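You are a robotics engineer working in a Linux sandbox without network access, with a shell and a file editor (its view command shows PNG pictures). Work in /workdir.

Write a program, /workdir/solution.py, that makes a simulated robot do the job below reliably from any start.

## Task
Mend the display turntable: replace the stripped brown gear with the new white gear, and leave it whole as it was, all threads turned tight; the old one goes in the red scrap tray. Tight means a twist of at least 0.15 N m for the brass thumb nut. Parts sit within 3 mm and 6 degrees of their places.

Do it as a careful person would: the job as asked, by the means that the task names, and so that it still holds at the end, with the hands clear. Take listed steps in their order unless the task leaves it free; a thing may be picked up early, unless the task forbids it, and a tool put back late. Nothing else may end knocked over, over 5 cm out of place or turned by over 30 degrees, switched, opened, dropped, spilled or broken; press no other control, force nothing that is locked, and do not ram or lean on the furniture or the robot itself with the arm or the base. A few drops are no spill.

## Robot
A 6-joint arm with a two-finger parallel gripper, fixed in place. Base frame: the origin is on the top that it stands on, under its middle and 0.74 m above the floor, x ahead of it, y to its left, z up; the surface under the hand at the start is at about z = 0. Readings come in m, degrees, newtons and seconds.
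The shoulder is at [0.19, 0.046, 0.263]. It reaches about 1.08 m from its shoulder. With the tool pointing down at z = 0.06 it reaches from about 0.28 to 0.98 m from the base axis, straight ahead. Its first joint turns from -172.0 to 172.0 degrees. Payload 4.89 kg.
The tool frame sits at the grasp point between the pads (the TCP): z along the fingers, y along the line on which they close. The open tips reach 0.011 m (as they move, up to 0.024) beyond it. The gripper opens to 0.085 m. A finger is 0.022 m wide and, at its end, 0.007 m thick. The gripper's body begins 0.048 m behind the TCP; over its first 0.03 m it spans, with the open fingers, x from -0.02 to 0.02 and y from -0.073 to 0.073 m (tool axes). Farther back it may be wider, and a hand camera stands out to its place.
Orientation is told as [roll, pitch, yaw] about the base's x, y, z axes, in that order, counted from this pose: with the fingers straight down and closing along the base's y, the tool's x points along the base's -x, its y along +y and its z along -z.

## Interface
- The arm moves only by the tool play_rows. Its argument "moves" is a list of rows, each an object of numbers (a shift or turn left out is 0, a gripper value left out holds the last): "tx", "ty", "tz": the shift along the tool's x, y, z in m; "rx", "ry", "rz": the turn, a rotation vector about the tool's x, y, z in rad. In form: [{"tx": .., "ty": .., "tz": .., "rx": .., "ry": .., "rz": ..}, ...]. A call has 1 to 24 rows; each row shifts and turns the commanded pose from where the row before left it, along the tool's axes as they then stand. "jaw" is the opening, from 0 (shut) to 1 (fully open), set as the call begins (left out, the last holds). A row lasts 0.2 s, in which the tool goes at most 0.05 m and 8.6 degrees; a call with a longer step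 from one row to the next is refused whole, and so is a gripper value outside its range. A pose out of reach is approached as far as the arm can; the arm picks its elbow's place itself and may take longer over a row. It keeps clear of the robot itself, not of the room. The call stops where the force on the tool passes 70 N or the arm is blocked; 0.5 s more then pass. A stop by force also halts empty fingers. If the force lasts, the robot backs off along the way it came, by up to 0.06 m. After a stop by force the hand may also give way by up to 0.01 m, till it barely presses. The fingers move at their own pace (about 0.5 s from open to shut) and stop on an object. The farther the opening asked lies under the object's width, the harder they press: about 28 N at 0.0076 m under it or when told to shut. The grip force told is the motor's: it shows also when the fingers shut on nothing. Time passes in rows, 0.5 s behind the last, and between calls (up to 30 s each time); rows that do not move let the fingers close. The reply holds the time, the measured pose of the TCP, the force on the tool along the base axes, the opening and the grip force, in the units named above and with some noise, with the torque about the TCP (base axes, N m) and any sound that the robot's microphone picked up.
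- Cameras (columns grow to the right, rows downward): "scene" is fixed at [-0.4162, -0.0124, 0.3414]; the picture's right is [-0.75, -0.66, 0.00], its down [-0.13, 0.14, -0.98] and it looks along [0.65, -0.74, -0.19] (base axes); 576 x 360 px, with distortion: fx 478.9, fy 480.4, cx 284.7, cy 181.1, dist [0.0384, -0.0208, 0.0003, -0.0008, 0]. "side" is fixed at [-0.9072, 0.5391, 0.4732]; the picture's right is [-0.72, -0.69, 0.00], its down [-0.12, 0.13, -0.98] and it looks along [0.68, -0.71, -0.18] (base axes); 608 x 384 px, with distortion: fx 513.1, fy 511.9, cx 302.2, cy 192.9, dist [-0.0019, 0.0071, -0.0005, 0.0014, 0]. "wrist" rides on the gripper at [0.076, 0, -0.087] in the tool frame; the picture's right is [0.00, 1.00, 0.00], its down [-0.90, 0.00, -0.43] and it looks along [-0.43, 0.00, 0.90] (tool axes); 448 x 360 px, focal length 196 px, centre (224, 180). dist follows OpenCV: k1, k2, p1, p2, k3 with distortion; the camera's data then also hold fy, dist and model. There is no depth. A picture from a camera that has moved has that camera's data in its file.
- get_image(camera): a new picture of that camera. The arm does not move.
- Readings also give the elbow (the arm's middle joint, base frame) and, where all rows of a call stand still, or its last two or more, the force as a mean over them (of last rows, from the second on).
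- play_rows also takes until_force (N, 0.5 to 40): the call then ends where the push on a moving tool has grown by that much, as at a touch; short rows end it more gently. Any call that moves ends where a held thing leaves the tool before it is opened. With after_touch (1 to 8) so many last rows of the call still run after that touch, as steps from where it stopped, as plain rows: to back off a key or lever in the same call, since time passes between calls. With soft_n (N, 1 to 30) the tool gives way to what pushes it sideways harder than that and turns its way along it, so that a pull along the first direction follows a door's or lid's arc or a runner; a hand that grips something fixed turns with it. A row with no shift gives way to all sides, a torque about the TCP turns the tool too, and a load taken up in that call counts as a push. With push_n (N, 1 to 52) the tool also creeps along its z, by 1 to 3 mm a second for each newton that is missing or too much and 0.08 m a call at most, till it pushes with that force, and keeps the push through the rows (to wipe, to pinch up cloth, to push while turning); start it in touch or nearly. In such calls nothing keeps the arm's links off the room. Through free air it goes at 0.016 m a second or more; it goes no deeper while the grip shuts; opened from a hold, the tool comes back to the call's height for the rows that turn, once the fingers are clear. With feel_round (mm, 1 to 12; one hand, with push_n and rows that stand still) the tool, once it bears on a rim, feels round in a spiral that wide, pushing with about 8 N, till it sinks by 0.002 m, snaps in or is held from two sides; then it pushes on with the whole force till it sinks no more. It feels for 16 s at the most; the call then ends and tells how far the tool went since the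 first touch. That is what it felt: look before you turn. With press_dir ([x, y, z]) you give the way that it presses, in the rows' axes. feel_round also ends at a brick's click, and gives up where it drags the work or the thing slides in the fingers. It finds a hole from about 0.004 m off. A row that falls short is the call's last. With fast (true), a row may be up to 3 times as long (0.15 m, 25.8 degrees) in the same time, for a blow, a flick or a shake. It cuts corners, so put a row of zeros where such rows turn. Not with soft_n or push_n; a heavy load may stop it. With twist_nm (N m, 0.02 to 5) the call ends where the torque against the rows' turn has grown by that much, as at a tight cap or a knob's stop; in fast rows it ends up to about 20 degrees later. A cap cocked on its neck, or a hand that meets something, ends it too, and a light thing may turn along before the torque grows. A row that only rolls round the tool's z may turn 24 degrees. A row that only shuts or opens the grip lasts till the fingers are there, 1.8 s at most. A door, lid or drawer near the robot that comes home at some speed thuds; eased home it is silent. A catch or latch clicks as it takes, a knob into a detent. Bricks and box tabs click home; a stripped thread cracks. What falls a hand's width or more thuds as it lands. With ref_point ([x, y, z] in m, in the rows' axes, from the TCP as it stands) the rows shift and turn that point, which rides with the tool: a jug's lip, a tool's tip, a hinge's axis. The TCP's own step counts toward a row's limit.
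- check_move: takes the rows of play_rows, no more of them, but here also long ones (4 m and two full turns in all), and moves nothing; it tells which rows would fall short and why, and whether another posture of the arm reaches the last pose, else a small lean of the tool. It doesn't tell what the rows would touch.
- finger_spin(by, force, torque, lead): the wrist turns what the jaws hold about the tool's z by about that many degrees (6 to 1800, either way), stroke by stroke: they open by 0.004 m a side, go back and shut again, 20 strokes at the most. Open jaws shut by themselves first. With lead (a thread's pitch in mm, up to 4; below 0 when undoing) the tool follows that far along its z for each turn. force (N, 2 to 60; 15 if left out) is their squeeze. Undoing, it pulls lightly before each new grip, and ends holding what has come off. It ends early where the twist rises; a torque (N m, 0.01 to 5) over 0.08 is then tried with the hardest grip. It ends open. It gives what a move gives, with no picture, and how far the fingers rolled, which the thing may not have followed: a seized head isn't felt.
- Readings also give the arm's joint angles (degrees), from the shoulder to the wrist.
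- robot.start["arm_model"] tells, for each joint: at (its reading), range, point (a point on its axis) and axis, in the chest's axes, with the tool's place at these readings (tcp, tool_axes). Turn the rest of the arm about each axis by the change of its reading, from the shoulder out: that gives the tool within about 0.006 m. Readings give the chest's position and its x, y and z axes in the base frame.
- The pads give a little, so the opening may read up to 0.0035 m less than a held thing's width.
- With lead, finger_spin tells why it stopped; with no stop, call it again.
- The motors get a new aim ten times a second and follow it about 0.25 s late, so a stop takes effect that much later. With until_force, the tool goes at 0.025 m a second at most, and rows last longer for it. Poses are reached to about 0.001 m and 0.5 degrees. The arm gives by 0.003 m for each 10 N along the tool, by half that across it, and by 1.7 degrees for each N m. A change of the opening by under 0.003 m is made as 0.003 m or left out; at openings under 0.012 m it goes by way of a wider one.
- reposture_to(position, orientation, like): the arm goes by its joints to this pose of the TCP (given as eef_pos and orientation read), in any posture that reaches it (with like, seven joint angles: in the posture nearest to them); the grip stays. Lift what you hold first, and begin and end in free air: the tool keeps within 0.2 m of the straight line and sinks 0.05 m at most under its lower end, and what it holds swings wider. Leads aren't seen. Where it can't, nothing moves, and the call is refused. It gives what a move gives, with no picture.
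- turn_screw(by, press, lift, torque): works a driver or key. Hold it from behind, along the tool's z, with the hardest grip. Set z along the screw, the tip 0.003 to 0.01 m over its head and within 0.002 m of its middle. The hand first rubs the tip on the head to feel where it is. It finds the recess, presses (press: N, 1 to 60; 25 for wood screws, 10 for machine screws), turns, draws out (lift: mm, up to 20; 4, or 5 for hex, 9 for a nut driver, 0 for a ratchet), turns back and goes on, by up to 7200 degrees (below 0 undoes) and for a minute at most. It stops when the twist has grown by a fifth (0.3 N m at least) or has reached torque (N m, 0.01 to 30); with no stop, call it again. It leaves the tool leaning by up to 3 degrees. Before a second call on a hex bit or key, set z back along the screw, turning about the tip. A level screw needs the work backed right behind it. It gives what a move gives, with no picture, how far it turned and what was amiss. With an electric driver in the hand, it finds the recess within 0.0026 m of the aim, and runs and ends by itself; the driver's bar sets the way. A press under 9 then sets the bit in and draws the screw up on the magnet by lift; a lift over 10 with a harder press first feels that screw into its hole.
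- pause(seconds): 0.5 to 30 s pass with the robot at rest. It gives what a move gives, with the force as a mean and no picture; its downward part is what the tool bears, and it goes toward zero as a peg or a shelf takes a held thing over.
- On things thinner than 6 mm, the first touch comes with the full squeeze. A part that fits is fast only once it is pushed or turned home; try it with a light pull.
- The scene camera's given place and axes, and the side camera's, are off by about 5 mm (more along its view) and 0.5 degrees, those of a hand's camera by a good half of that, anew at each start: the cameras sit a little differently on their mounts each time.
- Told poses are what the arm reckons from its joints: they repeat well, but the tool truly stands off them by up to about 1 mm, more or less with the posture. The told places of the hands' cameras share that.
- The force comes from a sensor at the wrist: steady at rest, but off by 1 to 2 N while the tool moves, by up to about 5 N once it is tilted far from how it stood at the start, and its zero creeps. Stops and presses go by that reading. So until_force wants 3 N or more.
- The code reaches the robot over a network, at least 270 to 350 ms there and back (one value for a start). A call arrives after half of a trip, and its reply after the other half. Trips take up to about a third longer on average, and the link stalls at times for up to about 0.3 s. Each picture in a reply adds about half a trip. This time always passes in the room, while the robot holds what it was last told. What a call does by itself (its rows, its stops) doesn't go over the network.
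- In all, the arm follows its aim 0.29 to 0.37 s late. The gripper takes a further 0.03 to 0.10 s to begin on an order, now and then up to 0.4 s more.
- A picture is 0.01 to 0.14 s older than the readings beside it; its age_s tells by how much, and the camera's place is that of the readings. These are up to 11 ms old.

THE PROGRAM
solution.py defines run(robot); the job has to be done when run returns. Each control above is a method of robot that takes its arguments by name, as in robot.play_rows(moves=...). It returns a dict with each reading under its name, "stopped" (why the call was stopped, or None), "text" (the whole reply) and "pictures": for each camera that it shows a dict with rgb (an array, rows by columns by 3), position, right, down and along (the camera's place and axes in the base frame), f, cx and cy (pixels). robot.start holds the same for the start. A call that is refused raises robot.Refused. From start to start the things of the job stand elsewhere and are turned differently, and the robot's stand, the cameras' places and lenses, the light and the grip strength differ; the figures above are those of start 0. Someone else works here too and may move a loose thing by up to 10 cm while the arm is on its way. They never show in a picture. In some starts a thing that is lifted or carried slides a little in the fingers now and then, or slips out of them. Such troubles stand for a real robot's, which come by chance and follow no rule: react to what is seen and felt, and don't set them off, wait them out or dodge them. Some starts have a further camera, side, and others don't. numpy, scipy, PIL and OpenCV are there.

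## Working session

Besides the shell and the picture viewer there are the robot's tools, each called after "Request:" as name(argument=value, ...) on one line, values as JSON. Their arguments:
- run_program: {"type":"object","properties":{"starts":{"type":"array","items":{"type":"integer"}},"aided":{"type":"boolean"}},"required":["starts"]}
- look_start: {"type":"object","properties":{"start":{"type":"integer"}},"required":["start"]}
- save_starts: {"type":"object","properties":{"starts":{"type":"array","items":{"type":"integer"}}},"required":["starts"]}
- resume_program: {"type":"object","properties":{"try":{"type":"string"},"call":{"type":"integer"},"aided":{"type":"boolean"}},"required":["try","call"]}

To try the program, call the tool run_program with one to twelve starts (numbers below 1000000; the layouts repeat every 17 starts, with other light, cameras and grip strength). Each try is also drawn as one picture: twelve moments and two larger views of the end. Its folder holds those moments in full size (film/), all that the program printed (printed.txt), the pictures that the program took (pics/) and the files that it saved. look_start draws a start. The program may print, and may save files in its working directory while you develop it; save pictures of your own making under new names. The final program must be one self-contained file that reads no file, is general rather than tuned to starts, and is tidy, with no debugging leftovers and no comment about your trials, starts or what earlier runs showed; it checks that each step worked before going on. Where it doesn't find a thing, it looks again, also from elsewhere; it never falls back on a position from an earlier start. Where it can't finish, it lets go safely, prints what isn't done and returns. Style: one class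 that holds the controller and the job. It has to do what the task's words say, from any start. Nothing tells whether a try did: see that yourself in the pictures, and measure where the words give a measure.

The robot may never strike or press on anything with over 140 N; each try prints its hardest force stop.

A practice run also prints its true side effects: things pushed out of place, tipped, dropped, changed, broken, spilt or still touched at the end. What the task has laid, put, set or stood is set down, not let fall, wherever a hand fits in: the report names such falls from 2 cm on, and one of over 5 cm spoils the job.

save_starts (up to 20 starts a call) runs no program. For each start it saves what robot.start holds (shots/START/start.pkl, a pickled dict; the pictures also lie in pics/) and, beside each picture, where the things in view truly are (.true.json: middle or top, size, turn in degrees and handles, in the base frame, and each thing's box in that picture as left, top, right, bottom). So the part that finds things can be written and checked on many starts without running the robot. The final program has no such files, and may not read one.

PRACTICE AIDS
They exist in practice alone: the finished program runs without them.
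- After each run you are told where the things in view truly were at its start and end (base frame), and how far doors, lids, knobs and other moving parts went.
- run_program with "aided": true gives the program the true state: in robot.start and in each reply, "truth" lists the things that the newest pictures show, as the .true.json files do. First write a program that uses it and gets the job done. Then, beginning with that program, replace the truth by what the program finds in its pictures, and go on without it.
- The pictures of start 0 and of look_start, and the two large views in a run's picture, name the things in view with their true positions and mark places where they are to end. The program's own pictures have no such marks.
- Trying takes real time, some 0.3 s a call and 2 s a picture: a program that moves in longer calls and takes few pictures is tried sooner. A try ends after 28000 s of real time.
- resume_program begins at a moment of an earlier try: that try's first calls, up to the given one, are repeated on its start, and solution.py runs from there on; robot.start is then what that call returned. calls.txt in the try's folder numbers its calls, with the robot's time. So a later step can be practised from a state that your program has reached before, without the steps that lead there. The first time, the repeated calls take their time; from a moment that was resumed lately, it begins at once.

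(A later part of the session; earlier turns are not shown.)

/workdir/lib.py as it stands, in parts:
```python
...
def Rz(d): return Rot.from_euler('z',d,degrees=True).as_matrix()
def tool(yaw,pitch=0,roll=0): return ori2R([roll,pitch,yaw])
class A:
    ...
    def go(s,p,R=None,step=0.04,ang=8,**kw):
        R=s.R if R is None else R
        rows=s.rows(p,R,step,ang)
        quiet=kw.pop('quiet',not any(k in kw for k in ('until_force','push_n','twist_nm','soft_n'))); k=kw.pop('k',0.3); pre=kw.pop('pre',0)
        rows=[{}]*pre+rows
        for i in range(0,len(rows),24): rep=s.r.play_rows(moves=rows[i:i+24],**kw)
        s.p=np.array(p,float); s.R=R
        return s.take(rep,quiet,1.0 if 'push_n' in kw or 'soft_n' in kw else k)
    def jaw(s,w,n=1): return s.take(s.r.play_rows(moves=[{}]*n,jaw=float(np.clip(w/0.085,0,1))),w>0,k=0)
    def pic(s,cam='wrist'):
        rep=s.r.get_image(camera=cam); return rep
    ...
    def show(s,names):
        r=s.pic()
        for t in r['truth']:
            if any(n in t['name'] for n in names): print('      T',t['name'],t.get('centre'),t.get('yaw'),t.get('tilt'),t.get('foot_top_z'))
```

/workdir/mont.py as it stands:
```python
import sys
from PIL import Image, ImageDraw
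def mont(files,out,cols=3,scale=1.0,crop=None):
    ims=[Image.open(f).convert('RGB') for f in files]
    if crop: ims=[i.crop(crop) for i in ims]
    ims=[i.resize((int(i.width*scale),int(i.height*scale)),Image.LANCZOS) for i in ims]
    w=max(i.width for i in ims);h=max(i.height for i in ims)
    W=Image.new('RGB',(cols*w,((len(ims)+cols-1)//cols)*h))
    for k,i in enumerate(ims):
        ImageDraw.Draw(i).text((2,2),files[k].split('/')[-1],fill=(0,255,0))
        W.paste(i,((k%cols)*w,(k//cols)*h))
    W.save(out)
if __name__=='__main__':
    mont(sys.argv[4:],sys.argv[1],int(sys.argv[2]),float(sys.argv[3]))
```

```bash
cd /workdir; cut -c1-200 runs/011_start4/printed.txt | head -42
```

```text
772.8 0.6678 0.2079 0.0765 | 0.0 0.0 -1.7 F 0.0 -0.4 0.9 Mz -0.01 op 0.0382 stopped in row 5: the force on the tool changed by as much as was aske
      T red gear bridge [0.658, 0.208, 0.061] -2.0 0 [0.051, 0.071]
      T red gear bridge [0.658, 0.208, 0.061] -2.0 0 [0.051, 0.071]
783.6 0.6556 0.0983 0.0279 | 0.0 0.0 -1.2 F 0.8 -0.4 0.8 Mz 0.0 op 0.0248 
792.6 0.7321 0.2063 0.0929 | -0.1 -0.1 28.6 F 1.3 -0.5 0.8 Mz 0.0 op 0.0248 stopped in row 11: the force on the tool changed by as much as was ask
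      T brass thumb nut [0.605, 0.1, 0.007] 60.0 0 [0.0, 0.014]
      T brass thumb nut [0.732, 0.206, 0.072] 59.0 0 [0.065, 0.079]
796.3 0.7321 0.2065 0.0927 | 0.0 -0.1 -31.5 F 0.5 0.0 0.8 Mz 0.03 op 0.0248 
803.1 0.7324 0.2063 0.0926 | 0.1 0.1 -31.6 F 1.0 -0.9 1.3 Mz 0.03 op 0.0248 
850.3 0.7324 0.2063 0.0914 | 0.1 0.1 -31.7 F 0.6 -0.7 1.3 Mz 0.01 op 0.0248 
905.0 0.7327 0.2059 0.09 | 0.1 0.0 -31.7 F 0.6 -0.6 1.3 Mz 0.01 op 0.0248 
960.1 0.7326 0.206 0.0889 | 0.1 0.2 -31.4 F 1.5 -0.3 0.7 Mz 0.01 op 0.0248 
1014.7 0.7326 0.2061 0.0875 | 0.0 -0.1 -31.4 F 0.7 -0.6 0.5 Mz 0.0 op 0.0248 
36 ['eef_pos: [0.7328, 0.2061, 0.0875]', 'orientation: [-0.1, 0.0, 22.9]', 'wrist_force: [2.1, -0.1, 1.5]', 'moment: [0.06, 0.08, -0.12]', 'opening: 0.0248', 'grasp_force: 39.2'] stopped in row 6: the
1042.1 0.7326 0.2061 0.0875 | -0.1 -0.2 22.2 F 5.2 0.2 2.4 Mz 0.1 op 0.0248 
1043.3 0.7324 0.206 0.0875 | -0.1 -0.4 21.3 F 5.3 0.2 2.5 Mz 0.08 op 0.0248 
1044.4 0.7325 0.206 0.0874 | 0.0 0.1 20.3 F 0.6 -1.0 3.3 Mz 0.1 op 0.0248 
1045.6 0.7325 0.206 0.0874 | 0.0 0.0 19.5 F 1.0 -1.0 3.1 Mz 0.07 op 0.0248 
1046.8 0.7324 0.206 0.0874 | -0.1 0.0 18.5 F 3.5 -2.4 3.3 Mz 0.06 op 0.0248 
1048.0 0.7324 0.206 0.0874 | -0.1 -0.1 17.2 F 1.2 -1.2 4.0 Mz 0.03 op 0.0245 
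1049.2 0.7324 0.206 0.0874 | -0.1 -0.1 16.3 F 1.6 -1.1 3.7 Mz 0.05 op 0.0245 
1050.4 0.7325 0.206 0.0873 | -0.1 -0.1 15.4 F 1.6 -0.7 3.6 Mz 0.08 op 0.0245 
1051.6 0.7325 0.206 0.0873 | -0.1 -0.1 14.5 F 1.6 -0.5 4.1 Mz 0.08 op 0.0245 
1052.8 0.7325 0.206 0.0873 | -0.1 -0.1 13.5 F 1.3 0.0 3.6 Mz 0.11 op 0.0245 
1053.9 0.7325 0.206 0.0873 | -0.1 -0.1 12.6 F 0.7 -0.9 3.6 Mz 0.1 op 0.0245 
1055.1 0.7324 0.206 0.0873 | -0.1 -0.1 11.6 F 0.7 -1.6 4.1 Mz 0.13 op 0.0245 
      T turntable base [0.658, 0.208, 0.054] -2.0 0 [0.0, 0.107]
      T brass thumb nut [0.605, 0.1, 0.007] 60.0 0 [0.0, 0.014]
      T brass thumb nut [0.732, 0.206, 0.066] 55.0 0 [0.059, 0.073]
1065.8 0.605 0.0995 0.0275 | 0.0 0.2 -1.2 F 0.7 -0.1 1.4 Mz -0.01 op 0.0248 
1075.5 0.5838 0.2102 0.0922 | 0.0 -0.1 58.3 F 1.4 -0.3 -1.3 Mz 0.0 op 0.0248 stopped in row 11: the force on the tool changed by as much as was ask
      T brass thumb nut [0.584, 0.21, 0.072] 120.0 0 [0.065, 0.079]
      T brass thumb nut [0.732, 0.206, 0.066] 55.0 0 [0.059, 0.073]
1080.6 0.5838 0.2102 0.0919 | 0.1 0.0 -61.4 F -0.4 0.2 4.1 Mz 0.0 op 0.0248 
1090.4 0.5838 0.21 0.0913 | 0.1 0.2 -61.5 F -1.9 1.7 1.3 Mz -0.01 op 0.0248 
1161.0 0.5836 0.2096 0.0907 | 0.1 0.2 -61.4 F -3.4 1.2 4.0 Mz 0.01 op 0.0248 
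1243.8 0.5836 0.2084 0.0877 | 0.0 0.1 -61.6 F -3.9 -3.7 5.4 Mz 0.01 op 0.0248 
18 ['eef_pos: [0.5836, 0.2095, 0.086]', 'orientation: [0.0, -0.1, 44.4]', 'wrist_force: [0.3, -0.2, 1.5]', 'moment: [0.0, 0.06, -0.11]', 'opening: 0.0245', 'grasp_force: 38.5'] stopped in row 7: the t
1262.5 0.5836 0.2096 0.0859 | 0.0 0.0 44.3 F -2.6 -2.7 1.9 Mz 0.27 op 0.0245 
1263.7 0.5837 0.2096 0.0859 | 0.0 0.2 43.6 F -2.3 -2.5 1.6 Mz 0.27 op 0.0245 
1264.9 0.5837 0.2096 0.0859 | 0.0 0.4 42.5 F -3.0 -3.2 2.0 Mz 0.29 op 0.0245 
1266.1 0.5837 0.2096 0.0859 | 0.0 0.2 41.4 F -2.3 -2.7 2.0 Mz 0.27 op 0.0245 
```

```bash
cd /workdir; tail -3 runs/011_start4/calls.txt
cat > body.py <<'EOF'
def run(robot):
    a=A(robot)
    c=np.array([0.6572,0.2073,0]); Y=-1.4
    W=lambda x,y,z: c+Rz(Y)@[x,y,z]
    a.go(W(0.074,0,0.15),tool(Y+30)); a.go(W(0.074,0,0.087),step=0.02); a.jaw(0)
    y=Y+30; out=[]
    for j in range(15):
        y-=4; r=a.go(W(0.074,0,0.087),tool(y),k=0); out.append((r['orientation'][2],r['moment'][2]))
        if r['moment'][2]>0.6: break
    for j in range(4):
        y+=2; r=a.go(W(0.074,0,0.087),tool(y),k=0); out.append((r['orientation'][2],r['moment'][2]))
    for j in range(3):
        y-=2; r=a.go(W(0.074,0,0.087),tool(y),k=0); out.append((r['orientation'][2],r['moment'][2]))
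    print(out)
    a.jaw(0.045); a.go(W(0.074,0,0.15)); a.show(['nut','base'])
    a.go([0.7535,0.0455,0.15],tool(Y)); a.pic(); a.go([0.7535,0.0455,0.0325],step=0.03); a.jaw(0)
    a.go([0.7535,0.0455,0.16]); a.go(W(-0.016,0,0.16)); a.show(['platter'])
    for off in (0.003,0.002,0.0015,0.001,0):
        a.go(W(-0.016,off,0.146))
        a.go(W(-0.016,off,0.105),step=0.002,until_force=4)
        if a.m[2]<0.13: break
    a.go(W(-0.016,0,0.105),step=0.002,until_force=6); a.show(['platter'])
    a.jaw(0.045); a.go(W(-0.016,0,0.15)); a.show(['platter'])
    a.go([0.5534,0.0625,0.15]); a.pic(); a.go([0.5534,0.0625,0.026],step=0.03); a.jaw(0)
    a.go([0.5534,0.0625,0.16]); a.go(W(-0.016,0,0.16)); a.show(['cap'])
    for off in (0.003,0.002,0.001,0):
        a.go(W(-0.016,off,0.138))
        a.go(W(-0.016,off,0.115),step=0.002,until_force=4)
    a.show(['cap'])
    for f in (8,12,20):
        a.go(W(-0.016,0,0.110),step=0.002,until_force=f); a.show(['cap'])
    a.jaw(0.045); a.go(W(-0.016,0,0.15)); a.show(['cap'])
EOF
cat lib.py body.py > solution.py
```

```text
466 1268.7 s play_rows
467 1269.0 s get_image
468 1270.6 s play_rows
```

Request:
resume_program(try="011_start4", call=468, aided=true)

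```text
start 4: the program ran to its end; ended at 1364 s after 75 calls; force stops 0; side effects: none; picture: runs/012_start4/film.png
truly, at the start (base frame, m): turntable base middle [0.659, 0.209, 0.054], turned -2.0 degrees; large blue gear middle [0.643, 0.209, 0.053], turned -2.0 degrees; new white gear middle [0.35, 0.331, 0.014], turned -92.0 degrees; red gear bridge middle [0.659, 0.209, 0.061], turned -2.0 degrees; turntable platter middle [0.643, 0.209, 0.087], turned -2.0 degrees; brass thumb nut middle [0.585, 0.211, 0.066], turned -2.0 degrees; brass thumb nut middle [0.733, 0.206, 0.066], turned -2.0 degrees; white spindle cap middle [0.643, 0.209, 0.106], turned -2.0 degrees; stripped brown gear middle [0.694, 0.209, 0.039], turned -2.0 degrees; red scrap tray top [0.868, 0.306, 0.004], turned 10.0 degrees; blue spares tray middle [0.375, 0.309, 0.006], turned 7.0 degrees
truly, at the end (base frame, m): 
1264.7 0.7317 0.2055 0.0881 | -0.1 -0.1 28.5 F 3.2 0.5 2.9 Mz -0.06 op 0.0058 
[(24.8, 0.03), (20.7, 0.02), (16.6, 0.02), (12.7, 0.06), (8.8, 0.08), (4.8, 0.07), (0.6, -0.01), (-3.1, 0.05), (-7.3, 0.05), (-11.3, 0.02), (-15.2, 0.04), (-19.3, 0.08), (-23.2, 0.08), (-27.1, 0.08), (-31.0, 0.06), (-29.6, -0.07), (-27.6, -0.05), (-25.4, -0.04), (-23.4, -0.04), (-25.3, 0.08), (-27.2, 0.07), (-29.1, 0.06)]
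1301.5 0.7529 0.0453 0.0322 | 0.0 0.1 -1.5 F 0.8 -0.6 2.0 Mz -0.03 op 0.031 
1309.3 0.6414 0.2108 0.1389 | 0.0 0.2 -1.5 F 0.8 -0.6 2.0 Mz 0.0 op 0.031 stopped in row 6: the force on the tool changed by as much as was aske
1312.8 0.6422 0.209 0.1375 | 0.0 0.1 -1.5 F 1.6 -1.2 1.2 Mz -0.02 op 0.031 stopped in row 7: the force on the tool changed by as much as was aske
1316.1 0.6401 0.2095 0.1389 | 0.0 0.1 -1.5 F -0.4 -0.8 2.1 Mz -0.02 op 0.031 stopped in row 6: the force on the tool changed by as much as was aske
1319.5 0.6421 0.2088 0.1378 | 0.0 0.1 -1.5 F 1.0 -0.8 0.4 Mz 0.0 op 0.031 stopped in row 7: the force on the tool changed by as much as was aske
1322.9 0.6406 0.2075 0.1389 | 0.1 0.1 -1.5 F 0.9 -0.7 1.3 Mz -0.01 op 0.031 stopped in row 7: the force on the tool changed by as much as was aske
1324.4 0.6407 0.2075 0.1389 | 0.1 0.1 -1.5 F 1.2 -0.9 1.4 Mz -0.02 op 0.031 stopped in row 3: the force on the tool changed by as much as was aske
1333.9 0.553 0.0616 0.0265 | 0.0 0.1 -1.5 F 1.2 -0.1 1.8 Mz -0.02 op 0.0191 
1341.5 0.6415 0.2101 0.1324 | 0.0 0.1 -1.5 F -0.2 -1.9 1.9 Mz -0.02 op 0.0191 stopped in row 6: the force on the tool changed by as much as was aske
1344.7 0.6412 0.2099 0.1319 | 0.0 0.1 -1.5 F 0.1 -1.0 1.7 Mz -0.01 op 0.0191 stopped in row 6: the force on the tool changed by as much as was aske
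1348.5 0.6419 0.2084 0.1266 | 0.0 0.1 -1.5 F 1.4 -0.5 2.2 Mz -0.02 op 0.0191 stopped in row 9: the force on the tool changed by as much as was aske
1352.0 0.6408 0.2083 0.1302 | 0.1 0.1 -1.5 F 2.4 -0.7 1.0 Mz -0.01 op 0.0191 stopped in row 7: the force on the tool changed by as much as was aske
1354.5 0.6418 0.2081 0.1261 | 0.1 0.2 -1.5 F 1.9 0.0 2.2 Mz -0.03 op 0.0191 stopped in row 6: the force on the tool changed by as much as was aske
1357.0 0.6419 0.2081 0.1258 | 0.1 0.3 -1.5 F 1.8 -0.1 2.0 Mz -0.03 op 0.0191 stopped in row 6: the force on the tool changed by as much as was aske
1360.0 0.6424 0.208 0.123 | 0.1 -0.1 -1.5 F 5.7 1.1 0.3 Mz -0.01 op 0.0191 stopped in row 8: the force on the tool changed by as much as was aske
```

```bash
cd /workdir; cut -c1-400 runs/012_start4/printed.txt | sed 's/stopped in row.*was a.*/TOUCH/' | head -16
```

```text
1264.7 0.7317 0.2055 0.0881 | -0.1 -0.1 28.5 F 3.2 0.5 2.9 Mz -0.06 op 0.0058 
[(24.8, 0.03), (20.7, 0.02), (16.6, 0.02), (12.7, 0.06), (8.8, 0.08), (4.8, 0.07), (0.6, -0.01), (-3.1, 0.05), (-7.3, 0.05), (-11.3, 0.02), (-15.2, 0.04), (-19.3, 0.08), (-23.2, 0.08), (-27.1, 0.08), (-31.0, 0.06), (-29.6, -0.07), (-27.6, -0.05), (-25.4, -0.04), (-23.4, -0.04), (-25.3, 0.08), (-27.2, 0.07), (-29.1, 0.06)]
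1301.5 0.7529 0.0453 0.0322 | 0.0 0.1 -1.5 F 0.8 -0.6 2.0 Mz -0.03 op 0.031 
1309.3 0.6414 0.2108 0.1389 | 0.0 0.2 -1.5 F 0.8 -0.6 2.0 Mz 0.0 op 0.031 TOUCH
1312.8 0.6422 0.209 0.1375 | 0.0 0.1 -1.5 F 1.6 -1.2 1.2 Mz -0.02 op 0.031 TOUCH
1316.1 0.6401 0.2095 0.1389 | 0.0 0.1 -1.5 F -0.4 -0.8 2.1 Mz -0.02 op 0.031 TOUCH
1319.5 0.6421 0.2088 0.1378 | 0.0 0.1 -1.5 F 1.0 -0.8 0.4 Mz 0.0 op 0.031 TOUCH
1322.9 0.6406 0.2075 0.1389 | 0.1 0.1 -1.5 F 0.9 -0.7 1.3 Mz -0.01 op 0.031 TOUCH
1324.4 0.6407 0.2075 0.1389 | 0.1 0.1 -1.5 F 1.2 -0.9 1.4 Mz -0.02 op 0.031 TOUCH
1333.9 0.553 0.0616 0.0265 | 0.0 0.1 -1.5 F 1.2 -0.1 1.8 Mz -0.02 op 0.0191 
1341.5 0.6415 0.2101 0.1324 | 0.0 0.1 -1.5 F -0.2 -1.9 1.9 Mz -0.02 op 0.0191 TOUCH
1344.7 0.6412 0.2099 0.1319 | 0.0 0.1 -1.5 F 0.1 -1.0 1.7 Mz -0.01 op 0.0191 TOUCH
1348.5 0.6419 0.2084 0.1266 | 0.0 0.1 -1.5 F 1.4 -0.5 2.2 Mz -0.02 op 0.0191 TOUCH
1352.0 0.6408 0.2083 0.1302 | 0.1 0.1 -1.5 F 2.4 -0.7 1.0 Mz -0.01 op 0.0191 TOUCH
1354.5 0.6418 0.2081 0.1261 | 0.1 0.2 -1.5 F 1.9 0.0 2.2 Mz -0.03 op 0.0191 TOUCH
1357.0 0.6419 0.2081 0.1258 | 0.1 0.3 -1.5 F 1.8 -0.1 2.0 Mz -0.03 op 0.0191 TOUCH
```

```bash
cd /workdir; tail -4 runs/012_start4/printed.txt | cut -c1-150; for n in 262 304 310 320 400 440 468; do echo "$(sed -n ${n}p runs/011_start4/calls.txt) | $(sed -n ${n}p runs/012_start4/calls.txt)"; done; cd runs/012_start4/pics; python3 -c "
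import sys,glob; sys.path.insert(0,'/workdir')
from mont import mont
f=sorted(glob.glob('*wrist.png')); print(f)
mont(f[:6]+f[-2:],'/workdir/tmp/a.png',4,1.0,(0,0,448,290))
"
```

```text
1352.0 0.6408 0.2083 0.1302 | 0.1 0.1 -1.5 F 2.4 -0.7 1.0 Mz -0.01 op 0.0191 stopped in row 7: the force on the tool changed by as much as was aske
1354.5 0.6418 0.2081 0.1261 | 0.1 0.2 -1.5 F 1.9 0.0 2.2 Mz -0.03 op 0.0191 stopped in row 6: the force on the tool changed by as much as was aske
1357.0 0.6419 0.2081 0.1258 | 0.1 0.3 -1.5 F 1.8 -0.1 2.0 Mz -0.03 op 0.0191 stopped in row 6: the force on the tool changed by as much as was aske
1360.0 0.6424 0.208 0.123 | 0.1 -0.1 -1.5 F 5.7 1.1 0.3 Mz -0.01 op 0.0191 stopped in row 8: the force on the tool changed by as much as was aske
262 710.3 s play_rows | 262 710.3 s play_rows
304 770.9 s play_rows | 304 770.9 s play_rows
310 778.2 s play_rows | 310 778.2 s play_rows
320 789.4 s get_image | 320 789.5 s get_image
400 1046.8 s play_rows | 400 1039.1 s play_rows
440 1161.0 s play_rows | 440 1153.0 s play_rows
468 1270.6 s play_rows | 468 1259.4 s play_rows
['553_wrist.png', '555_wrist.png', '561_wrist.png', '573_wrist.png', '576_wrist.png', '578_wrist.png', '583_wrist.png', '592_wrist.png', '594_wrist.png', '596_wrist.png', '598_wrist.png', '601_wrist.png']
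```

View /workdir/tmp/a.png

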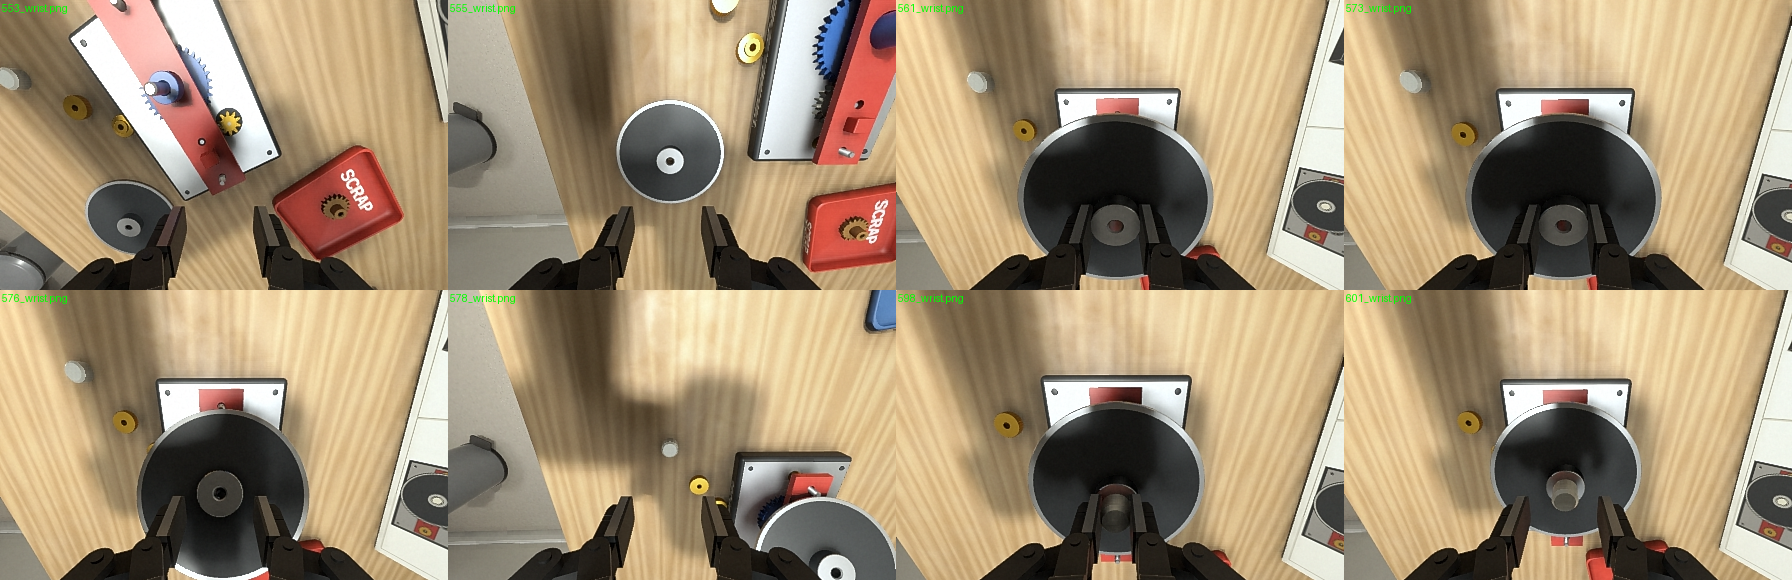

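```bash
cd /workdir
cat > body.py <<'EOF'
def run(robot):
    a=A(robot); log=[]
    def rel(tag,names=None):
        r=a.pic(); log.append(dict(tag=tag,p=a.m.tolist(),o=a.last['orientation'],w=a.last['opening'],t=a.last['t'],truth=r['truth'],cam={k:(v.tolist() if hasattr(v,'tolist') else v) for k,v in r['pictures']['wrist'].items() if k!='rgb'},n=len(log)))
        json.dump(log,open('log.json','w')); return r
    def T(n,r): 
        t=[t for t in r['truth'] if t['name']==n]; return t[0] if t else None
    b=T('turntable base',robot.start); c=np.array(b['centre'][:2]+[0]); Y=b['yaw']
    W=lambda x,y,z: c+Rz(Y)@[x,y,z]
    u=np.array([-1.,0,0]) if c[1]<0 else np.array([0,-1.,0]); v=np.array([-u[1],u[0],0])
    az=np.degrees(np.arctan2(c[1],c[0]))
    a.go([a.p[0],a.p[1],0.36]); 
    a.go(W(0,0,0.36),tool(az-15),jaw=0.0); rel('survey')
    a.go(W(0,0,0.36),tool(az+60)); rel('survey')
    a.go(W(0,0,0.25),tool(Y),jaw=1.0); rel('cal')
    for yw in (90,0,-90):
        a.go(W(0,0,0.145)+Rz(Y+yw)@[0.03,0,0],tool(Y+yw)); r=rel('cal')
    def carry(name,dst,dz,w,yaw,zt):
        for k in range(3):
            r=rel('find '+name); t=T(name,r)
            if t is None: return
            src=np.array(t['centre'][:2]+[t['foot_top_z'][0]])
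            a.go([src[0],src[1],max(0.15,a.p[2])],tool(yaw),jaw=(w+0.02)/0.085)
            a.go(src+[0,0,dz+0.04]); r=rel('hover '+name); t=T(name,r)
            if np.linalg.norm(np.array(t['centre'][:2])-src[:2])<0.002: break
            print('MOVED',name,src,t['centre']); a.go([a.p[0],a.p[1],0.15])
        a.go(src+[0,0,dz],step=0.02); rel('pre '+name); a.jaw(0); rel('grip '+name)
        a.go(src+[0,0,dz+0.035],step=0.005,until_force=18,quiet=True); a.go([src[0],src[1],0.16]); rel('up '+name)
        r=a.go([dst[0],dst[1],0.16]); rel('over '+name)
        if a.last['opening']<0.005: print('LOST',name,r['stopped']); a.jaw(0.085); rel('lost'); return
        a.go([dst[0],dst[1],zt+dz+0.02]); rel('low '+name)
        a.go([dst[0],dst[1],zt+dz-0.01],step=0.002,until_force=4,quiet=True); a.jaw(w+0.02); rel('left '+name)
        a.go([dst[0],dst[1],0.15])
    p1=c+0.16*u-0.07*v; p2=c+0.185*u+0.07*v
    carry('white spindle cap',p1,0.0255,0.02,Y,0)
    a.go(W(0,0,0.16),tool(Y))
    carry('turntable platter',p2,0.032,0.032,Y,0)
    for yw in (90,0,-90):
        a.go(W(0,0,0.14)+Rz(Y+yw)@[0.035,0,0],tool(Y+yw),jaw=1.0); r=rel('cal2')
    g=T('new white gear',r) or T('new white gear',robot.start)
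    if g:
        a.go(np.array(g['centre'][:2]+[0.2]),tool(az))
        carry('new white gear',c+0.15*u-0.14*v,0.035,0.015,az,0)
        carry('new white gear',np.array(g['centre']),0.035,0.015,az,0.004)
    a.go(p1+[0,0,0.16],tool(Y)); carry('white spindle cap',p1+0.04*u,0.0255,0.02,Y,0)
    a.go(p2+[0,0,0.16],tool(Y)); carry('turntable platter',p2+0.01*v,0.032,0.032,Y,0)
    rel('end')
EOF
sed -i 's/jaw=float(np.clip(w\/0.085,0,1))),w>0,k=0)/jaw=float(np.clip(w\/0.085,0,1))),True,k=0)/' lib.py
python3 - <<'EOF'
s=open('/workdir/lib.py').read()
s=s.replace("""        s.p=np.array(p,float); s.R=R
        return""","""        d=np.array(p,float)-s.p; s.p=np.array(p,float); s.R=R
        if rep['stopped'] and 'until_force' in kw:
            d/=np.linalg.norm(d); s.p=s.p+d*((np.array(rep['eef_pos'])-s.p)@d); rep=dict(rep,stopped=None); k=0
        return""")
open('/workdir/lib.py','w').write(s)
EOF
cat lib.py body.py > solution.py
```

```text
(no output)
```

Request:
run_program(starts=[0,2,3,5,6,7], aided=true)

```text
start 0: the program ran to its end; ended at 168 s after 123 calls; force stops 0; side effects: none; picture: runs/013_start0/film.png
truly, at the start (base frame, m): turntable base middle [0.161, -0.61, 0.054], turned -121.0 degrees; large blue gear middle [0.17, -0.596, 0.053], turned -121.0 degrees; new white gear middle [0.285, -0.42, 0.014], turned -150.0 degrees; red gear bridge middle [0.161, -0.61, 0.061], turned -121.0 degrees; turntable platter middle [0.17, -0.596, 0.087], turned -121.0 degrees; brass thumb nut middle [0.2, -0.546, 0.066], turned -121.0 degrees; brass thumb nut middle [0.123, -0.673, 0.066], turned -121.0 degrees; white spindle cap middle [0.17, -0.596, 0.106], turned -121.0 degrees; stripped brown gear middle [0.145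, -0.64, 0.039], turned -121.0 degrees; red scrap tray top [0.311, -0.934, 0.004], turned -76.0 degrees; blue spares tray middle [0.31, -0.39, 0.006], turned -66.0 degrees; blue t-shirt middle [0.287, -0.092, 0.046], its own corners (two of the hem, then the upper outer ends) [[0.293, -0.065, 0.046], [0.195, -0.104, 0.001], [0.272, -0.066, 0.001], [0.353, -0.207, 0.001]], the middle of its top edge [0.277, -0.123, 0.008], 12% lying open
truly, at the end (base frame, m): turntable base middle [0.161, -0.61, 0.054], turned -121.0 degrees; large blue gear middle [0.17, -0.596, 0.053], turned -121.0 degrees; new white gear middle [0.036, -0.479, 0.01], turned -161.0 degrees; red gear bridge middle [0.161, -0.61, 0.061], turned -121.0 degrees; turntable platter middle [0.17, -0.596, 0.087], turned -121.0 degrees; brass thumb nut middle [0.2, -0.546, 0.066], turned -121.0 degrees; brass thumb nut middle [0.123, -0.673, 0.066], turned -121.0 degrees; white spindle cap middle [0.006, -0.588, 0.009], turned 26.0 degrees; stripped brown gear middle [0.145, -0.64, 0.039], turned -121.0 degrees; red scrap tray top [0.311, -0.934, 0.004], turned -76.0 degrees
LOST turntable platter None
LOST new white gear None
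LOST white spindle cap None
LOST turntable platter None

start 2: the program ran to its end; ended at 210 s after 143 calls; force stops 0; side effects: none; picture: runs/013_start2/film.png
truly, at the start (base frame, m): turntable base middle [0.294, -0.69, 0.054], turned -49.0 degrees; large blue gear middle [0.283, -0.677, 0.053], turned -49.0 degrees; new white gear middle [0.303, -0.389, 0.014], turned -37.0 degrees; red gear bridge middle [0.294, -0.69, 0.061], turned -49.0 degrees; turntable platter middle [0.283, -0.677, 0.087], turned -49.0 degrees; brass thumb nut middle [0.245, -0.634, 0.066], turned -49.0 degrees; brass thumb nut middle [0.342, -0.745, 0.066], turned -49.0 degrees; white spindle cap middle [0.283, -0.677, 0.106], turned -49.0 degrees; stripped brown gear middle [0.317, -0.715, 0.039], turned -49.0 degrees; red scrap tray top [0.343, -0.909, 0.004], turned -100.0 degrees; blue spares tray middle [0.331, -0.381, 0.006], turned -122.0 degrees
truly, at the end (base frame, m): turntable base middle [0.293, -0.689, 0.054], turned -49.0 degrees; large blue gear middle [0.283, -0.677, 0.053], turned -49.0 degrees; new white gear middle [0.303, -0.39, 0.014], turned -36.0 degrees; red gear bridge middle [0.293, -0.689, 0.061], turned -49.0 degrees; turntable platter middle [0.11, -0.77, 0.009], turned -49.0 degrees; brass thumb nut middle [0.245, -0.634, 0.066], turned -49.0 degrees; brass thumb nut middle [0.342, -0.745, 0.066], turned -49.0 degrees; white spindle cap middle [0.095, -0.62, 0.009], turned -49.0 degrees; stripped brown gear middle [0.317, -0.714, 0.039], turned -49.0 degrees; red scrap tray top [0.343, -0.909, 0.004], turned -100.0 degrees; red scrap tray middle [0.343, -0.909, 0.011], turned -100.0 degrees; turntable leaflet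 middle [0.535, -0.662, 0.133], turned -90.0 degrees; yellow duster middle [0.243, -1.176, 0.016], its own corners [[0.288, -1.143, 0.001], [0.353, -1.23, 0.001], [0.149, -1.136, 0.005], [0.131, -1.103, 0.011]], 24% lying open
MOVED white spindle cap [ 0.134 -0.62   0.   ] [0.174, -0.568, 0.009]

start 3: the program ran to its end; ended at 164 s after 123 calls; force stops 0; side effects: none; picture: runs/013_start3/film.png
truly, at the start (base frame, m): turntable base middle [0.163, -0.613, 0.054], turned -104.0 degrees; large blue gear middle [0.167, -0.597, 0.053], turned -104.0 degrees; new white gear middle [0.291, -0.392, 0.014], turned -102.0 degrees; red gear bridge middle [0.163, -0.613, 0.061], turned -104.0 degrees; turntable platter middle [0.167, -0.597, 0.087], turned -104.0 degrees; brass thumb nut middle [0.181, -0.541, 0.066], turned -104.0 degrees; brass thumb nut middle [0.146, -0.685, 0.066], turned -104.0 degrees; white spindle cap middle [0.167, -0.597, 0.106], turned -104.0 degrees; stripped brown gear middle [0.157, -0.647, 0.039], turned -104.0 degrees; red scrap tray top [0.271, -0.904, 0.004], turned -103.0 degrees; blue spares tray middle [0.307, -0.372, 0.006], turned -83.0 degrees
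truly, at the end (base frame, m): turntable base middle [0.163, -0.612, 0.054], turned -104.0 degrees; large blue gear middle [0.167, -0.597, 0.053], turned -104.0 degrees; new white gear middle [0.008, -0.474, 0.01], turned -106.0 degrees; red gear bridge middle [0.163, -0.612, 0.061], turned -104.0 degrees; turntable platter middle [0.167, -0.597, 0.087], turned -104.0 degrees; brass thumb nut middle [0.181, -0.54, 0.066], turned -104.0 degrees; brass thumb nut middle [0.146, -0.684, 0.066], turned -104.0 degrees; white spindle cap middle [0.015, -0.548, 0.009], turned -105.0 degrees; stripped brown gear middle [0.157, -0.646, 0.039], turned -104.0 degrees; red scrap tray top [0.271, -0.904, 0.004], turned -103.0 degrees; red scrap tray middle [0.271, -0.904, 0.011], turned -103.0 degrees
LOST turntable platter None
LOST new white gear None
LOST white spindle cap None
LOST turntable platter None

start 5: the program ran to its end; ended at 193 s after 138 calls; force stops 0; side effects: none; picture: runs/013_start5/film.png
truly, at the start (base frame, m): turntable base middle [0.282, -0.468, 0.054], turned -146.0 degrees; large blue gear middle [0.295, -0.459, 0.053], turned -146.0 degrees; new white gear middle [0.316, -0.191, 0.014], turned -60.0 degrees; red gear bridge middle [0.282, -0.468, 0.061], turned -146.0 degrees; turntable platter middle [0.295, -0.459, 0.087], turned -146.0 degrees; brass thumb nut middle [0.343, -0.427, 0.066], turned -146.0 degrees; brass thumb nut middle [0.221, -0.51, 0.066], turned -146.0 degrees; white spindle cap middle [0.295, -0.459, 0.106], turned -146.0 degrees; stripped brown gear middle [0.254, -0.489, 0.039], turned -146.0 degrees; red scrap tray top [0.309, -0.703, 0.004], turned -80.0 degrees
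truly, at the end (base frame, m): turntable base middle [0.282, -0.468, 0.054], turned -146.0 degrees; large blue gear middle [0.295, -0.459, 0.053], turned -146.0 degrees; new white gear middle [0.316, -0.191, 0.018], turned -58.0 degrees; red gear bridge middle [0.282, -0.468, 0.061], turned -146.0 degrees; turntable platter middle [0.096, -0.549, 0.009], turned -146.0 degrees; brass thumb nut middle [0.343, -0.426, 0.066], turned -146.0 degrees; brass thumb nut middle [0.221, -0.51, 0.066], turned -146.0 degrees; white spindle cap middle [0.082, -0.399, 0.009], turned -146.0 degrees; stripped brown gear middle [0.254, -0.489, 0.039], turned -146.0 degrees; red scrap tray top [0.309, -0.703, 0.004], turned -80.0 degrees; red scrap tray middle [0.309, -0.703, 0.011], turned -80.0 degrees; turntable leaflet middle [0.533, -0.535, 0.133], turned -88.0 degrees; blue spares tray middle [0.358, -0.214, 0.006], turned -66.0 degrees

start 6: the program ran to its end; ended at 180 s after 134 calls; force stops 0; side effects: none; picture: runs/013_start6/film.png
truly, at the start (base frame, m): turntable base middle [0.245, -0.534, 0.054], turned -117.0 degrees; large blue gear middle [0.252, -0.519, 0.053], turned -117.0 degrees; new white gear middle [0.296, -0.178, 0.014], turned -167.0 degrees; red gear bridge middle [0.245, -0.534, 0.061], turned -117.0 degrees; turntable platter middle [0.252, -0.519, 0.087], turned -117.0 degrees; brass thumb nut middle [0.279, -0.468, 0.066], turned -117.0 degrees; brass thumb nut middle [0.211, -0.599, 0.066], turned -117.0 degrees; white spindle cap middle [0.252, -0.519, 0.106], turned -117.0 degrees; stripped brown gear middle [0.23, -0.565, 0.039], turned -117.0 degrees; red scrap tray top [0.293, -0.746, 0.004], turned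 -89.0 degrees
truly, at the end (base frame, m): turntable base middle [0.245, -0.533, 0.054], turned -117.0 degrees; large blue gear middle [0.252, -0.519, 0.053], turned -117.0 degrees; new white gear middle [0.296, -0.178, 0.014], turned -166.0 degrees; red gear bridge middle [0.245, -0.533, 0.061], turned -117.0 degrees; turntable platter middle [0.061, -0.605, 0.009], turned -117.0 degrees; brass thumb nut middle [0.279, -0.467, 0.066], turned -117.0 degrees; brass thumb nut middle [0.211, -0.599, 0.066], turned -117.0 degrees; white spindle cap middle [0.045, -0.464, 0.009], turned -117.0 degrees; stripped brown gear middle [0.23, -0.565, 0.039], turned -117.0 degrees; red scrap tray top [0.293, -0.746, 0.004], turned -89.0 degrees; red scrap tray middle [0.293, -0.746, 0.011], turned -89.0 degrees
LOST turntable platter None

start 7: the program ran to its end; ended at 180 s after 131 calls; force stops 0; side effects: none; picture: runs/013_start7/film.png
truly, at the start (base frame, m): turntable base middle [0.193, -0.59, 0.054], turned -68.0 degrees; large blue gear middle [0.187, -0.575, 0.053], turned -68.0 degrees; new white gear middle [0.339, -0.389, 0.014], turned 113.0 degrees; red gear bridge middle [0.193, -0.59, 0.061], turned -68.0 degrees; turntable platter middle [0.187, -0.575, 0.087], turned -68.0 degrees; brass thumb nut middle [0.165, -0.521, 0.066], turned -68.0 degrees; brass thumb nut middle [0.22, -0.658, 0.066], turned -68.0 degrees; white spindle cap middle [0.187, -0.575, 0.106], turned -68.0 degrees; stripped brown gear middle [0.207, -0.621, 0.039], turned -68.0 degrees; red scrap tray top [0.355, -0.934, 0.004], turned -127.0 degrees; blue spares tray middle [0.328, -0.371, 0.006], turned -52.0 degrees
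truly, at the end (base frame, m): turntable base middle [0.193, -0.59, 0.054], turned -68.0 degrees; large blue gear middle [0.187, -0.575, 0.053], turned -68.0 degrees; new white gear middle [0.042, -0.446, 0.01], turned 104.0 degrees; red gear bridge middle [0.193, -0.59, 0.061], turned -68.0 degrees; turntable platter middle [0.008, -0.661, 0.009], turned -68.0 degrees; brass thumb nut middle [0.165, -0.521, 0.066], turned -68.0 degrees; brass thumb nut middle [0.22, -0.658, 0.066], turned -68.0 degrees; white spindle cap middle [0.003, -0.52, 0.009], turned -71.0 degrees; stripped brown gear middle [0.207, -0.621, 0.039], turned -68.0 degrees; red scrap tray top [0.355, -0.934, 0.004], turned -127.0 degrees
LOST new white gear None
LOST turntable platter None
```

```bash
cd /workdir; ls runs; ls runs/013*
```

```text
002_start0
003_start1
004_start4
005_start4
006_start4
007_start4
008_start4
009_start4
010_start4
011_start4
012_start4
013_start0
013_start2
013_start3
013_start5
013_start6
013_start7
runs/013_start0:
calls.txt
film
film.png
log.json
pics
printed.txt
solution.py

runs/013_start2:
calls.txt
film
film.png
log.json
pics
printed.txt
solution.py

runs/013_start3:
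calls.txt
film
film.png
log.json
pics
printed.txt
solution.py

runs/013_start5:
calls.txt
film
film.png
log.json
pics
printed.txt
solution.py

runs/013_start6:
calls.txt
film
film.png
log.json
pics
printed.txt
solution.py

runs/013_start7:
calls.txt
film
film.png
log.json
pics
printed.txt
solution.py
```

```bash
cd /workdir
cat > ana.py <<'EOF'
import json,sys,numpy as np
for d in sys.argv[1:]:
    L=json.load(open(d+'/log.json')); line=''
    print('==',d)
    for e in L:
        k,_,name=e['tag'].partition(' ')
        if not name or k in('find','hover','left'): continue
        t=[t for t in e['truth'] if t['name']==name]
        if k=='pre':
            if line: print(line)
            line=name.split()[-1]+' @%.2f,%.2f'%tuple(e['p'][:2])
        if t:
            r=(np.array(t[0]['centre'])-e['p'])*1000
            line+=f" {k}({r[0]:.0f},{r[1]:.0f},{r[2]:.0f}|{t[0]['tilt']})"
            if k=='grip': line+=f"w{e['w']*1000:.0f}"
    print(line)
EOF
python3 ana.py runs/013_start*
```

```text
== runs/013_start0
cap @0.17,-0.60 pre(-0,0,-16|0) grip(0,-0,-17|0)w19 up(0,-0,-17|0) over(1,0,-17|0) low(0,0,-17|0)
platter @0.17,-0.60 pre(-2,0,-48|0) grip(-2,0,-47|0)w0 up(-0,0,-85|0) over(193,84,-82|0)
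gear @0.29,-0.42 pre(-0,0,-26|0) grip(-0,-0,-26|0)w16 up(-0,-0,-26|0) over(0,0,-26|0) low(0,0,-25|0)
gear @0.04,-0.48 pre(0,0,-76|0) grip(0,0,-76|0)w0 up(-0,0,-175|0) over(-249,-60,-166|0)
cap @0.01,-0.54 pre(-0,-48,-163|180) grip(-0,-48,-163|180)w0 up(-1,-34,-230|180) over(36,-64,-210|180)
platter @0.17,-0.55 pre(2,-50,-42|0) grip(2,-50,-43|0)w0 up(1,-24,-83|0) over(194,78,-79|0)
== runs/013_start2
cap @0.28,-0.68 pre(-0,0,-16|0) grip(0,0,-17|0)w19 up(-0,0,-17|0) over(0,-0,-17|0) low(0,0,-18|0)
platter @0.28,-0.68 pre(0,-0,-23|0) grip(0,0,-23|0)w31 up(-0,-0,-23|0) over(0,0,-24|0) low(1,-0,-23|0)
gear @0.30,-0.39 pre(-0,-0,-26|0) grip(-0,-0,-25|0)w16 up(0,-0,-26|0) over(-0,-0,-26|0) low(1,0,-25|0)
gear @0.14,-0.55 pre(0,-0,-25|0) grip(0,-0,-25|0)w16 up(0,-1,-24|0) over(-0,-0,-24|0) low(1,-1,-24|0)
cap @0.17,-0.57 pre(-0,-0,-17|0) grip(1,-0,-17|0)w19 up(1,-0,-17|0) over(1,-0,-18|0) low(1,-0,-17|0)
platter @0.11,-0.76 pre(0,-0,-23|0) grip(1,-1,-23|0)w31 up(1,-1,-23|0) over(1,0,-23|0) low(1,0,-23|0)
== runs/013_start3
cap @0.17,-0.60 pre(-0,-1,-16|0) grip(-1,-1,-16|0)w19 up(0,-1,-16|0) over(0,-1,-17|0) low(-1,-1,-17|0)
platter @0.17,-0.60 pre(-2,1,-47|0) grip(-2,1,-47|0)w0 up(-1,0,-85|0) over(189,86,-81|0)
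gear @0.29,-0.39 pre(0,0,-26|0) grip(0,0,-25|0)w16 up(0,-1,-25|0) over(0,0,-25|0) low(-0,0,-25|0)
gear @0.01,-0.47 pre(0,0,-108|0) grip(0,0,-108|0)w0 up(0,0,-190|0) over(-283,-82,-178|0)
cap @0.02,-0.55 pre(-2,-1,-140|0) grip(-2,-1,-140|0)w0 up(-1,-1,-213|0) over(28,-3,-202|0)
platter @0.17,-0.55 pre(-3,-47,-40|0) grip(-3,-48,-40|0)w0 up(-2,-24,-82|0) over(188,80,-79|0)
== runs/013_start5
cap @0.30,-0.46 pre(-0,0,-16|0) grip(-0,-0,-16|0)w19 up(0,-0,-16|0) over(0,-0,-17|0) low(0,0,-17|0)
platter @0.29,-0.46 pre(0,0,-22|0) grip(0,0,-23|0)w31 up(0,0,-23|0) over(0,0,-22|0) low(1,0,-23|0)
gear @0.32,-0.19 pre(0,-0,-25|0) grip(0,-0,-24|0)w15 up(0,0,-24|0) over(1,-0,-24|0) low(-0,0,-24|0)
gear @0.13,-0.33 pre(-1,0,-25|0) grip(-1,0,-25|0)w15 up(0,0,-24|0) over(-0,0,-24|0) low(0,1,-25|0)
cap @0.12,-0.40 pre(-1,0,-17|0) grip(-1,0,-17|0)w19 up(-1,0,-18|0) over(-0,-0,-18|0) low(0,0,-18|0)
platter @0.10,-0.54 pre(0,-0,-23|0) grip(0,-0,-23|0)w31 up(-1,0,-24|0) over(-1,-1,-23|0) low(-1,-0,-23|0)
== runs/013_start6
cap @0.25,-0.52 pre(-1,-0,-16|0) grip(-1,-0,-17|0)w20 up(-0,-0,-17|0) over(-0,-1,-17|0) low(0,-0,-17|0)
platter @0.25,-0.52 pre(0,0,-23|0) grip(0,0,-23|0)w31 up(-0,0,-23|0) over(1,0,-23|0) low(0,1,-23|0)
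gear @0.30,-0.18 pre(-1,-0,-25|0) grip(0,-0,-24|0)w16 up(-0,0,-25|0) over(0,-0,-24|0) low(0,-0,-25|0)
gear @0.10,-0.39 pre(0,-1,-25|0) grip(0,-1,-24|0)w16 up(-0,-1,-25|0) over(0,0,-25|0) low(0,-0,-25|0)
cap @0.09,-0.47 pre(0,0,-16|0) grip(-0,0,-16|0)w19 up(-0,1,-16|0) over(1,0,-17|0) low(0,1,-16|0)
platter @0.06,-0.60 pre(0,0,-30|0) grip(1,-0,-33|0)w0 up(1,-1,-151|0) over(1,9,-151|0)
== runs/013_start7
cap @0.19,-0.57 pre(-0,-0,-16|0) grip(0,-0,-16|0)w19 up(0,-0,-17|0) over(0,0,-17|0) low(-0,0,-16|0)
platter @0.19,-0.57 pre(-0,0,-23|0) grip(-0,0,-23|0)w31 up(0,-0,-23|0) over(-0,0,-23|0) low(0,1,-24|0)
gear @0.34,-0.39 pre(1,1,-25|0) grip(-0,-0,-25|0)w15 up(-0,-0,-24|0) over(1,0,-25|0) low(-1,0,-24|0)
gear @0.04,-0.45 pre(-0,0,-60|0) grip(-0,0,-60|0)w0 up(-0,-1,-167|0) over(-298,-57,-162|0)
cap @0.03,-0.52 pre(0,-0,-20|0) grip(0,-0,-20|0)w20 up(0,-1,-20|0) over(-0,0,-20|0) low(0,-0,-20|0)
platter @0.01,-0.66 pre(-1,-0,-48|0) grip(-1,-0,-48|0)w0 up(-1,0,-163|0) over(-1,9,-160|0)
```

```bash
cd /workdir; cat > body.py <<'EOF'
def run(robot):
    a=A(robot)
    a.go([0.25,-0.55,0.25],tool(-80))
    first=True; import re
    def chk(p,yaw):
        R=tool(yaw); rv=Rot.from_matrix(a.R.T@R).as_rotvec(); t=a.R.T@(np.array([p[0],p[1],0.25])-a.p)
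        rows=[dict(tx=t[0],ty=t[1],tz=t[2],rx=rv[0],ry=rv[1],rz=rv[2]),dict(tz=0.23)]
        return robot.check_move(moves=[{k:float(v) for k,v in r.items()} for r in rows])
    r=chk([0.2,-0.6],-80); print(r)
    r=chk([0.0,-0.5],-80); print(r)
    for yaw in (-80,):
      for y in (-0.25,-0.35,-0.45,-0.55,-0.65,-0.75,-0.85,-0.95):
        out=[]
        for x in (-0.05,0.0,0.04,0.08,0.12,0.16,0.25,0.35):
            t=chk([x,y],yaw)['text']; m=re.search(r'short by ([\d.]+) m',t)
            out.append((m.group(1)+('b' if 'body' in t else '?')) if m else 'ok')
        print(yaw,y,out)
    for yaw in (-200,-140,0,60):
        t=chk([0.04,-0.48],yaw)['text']; print(yaw,t[:200])
EOF
cat lib.py body.py > solution.py
```

```text
(no output)
```

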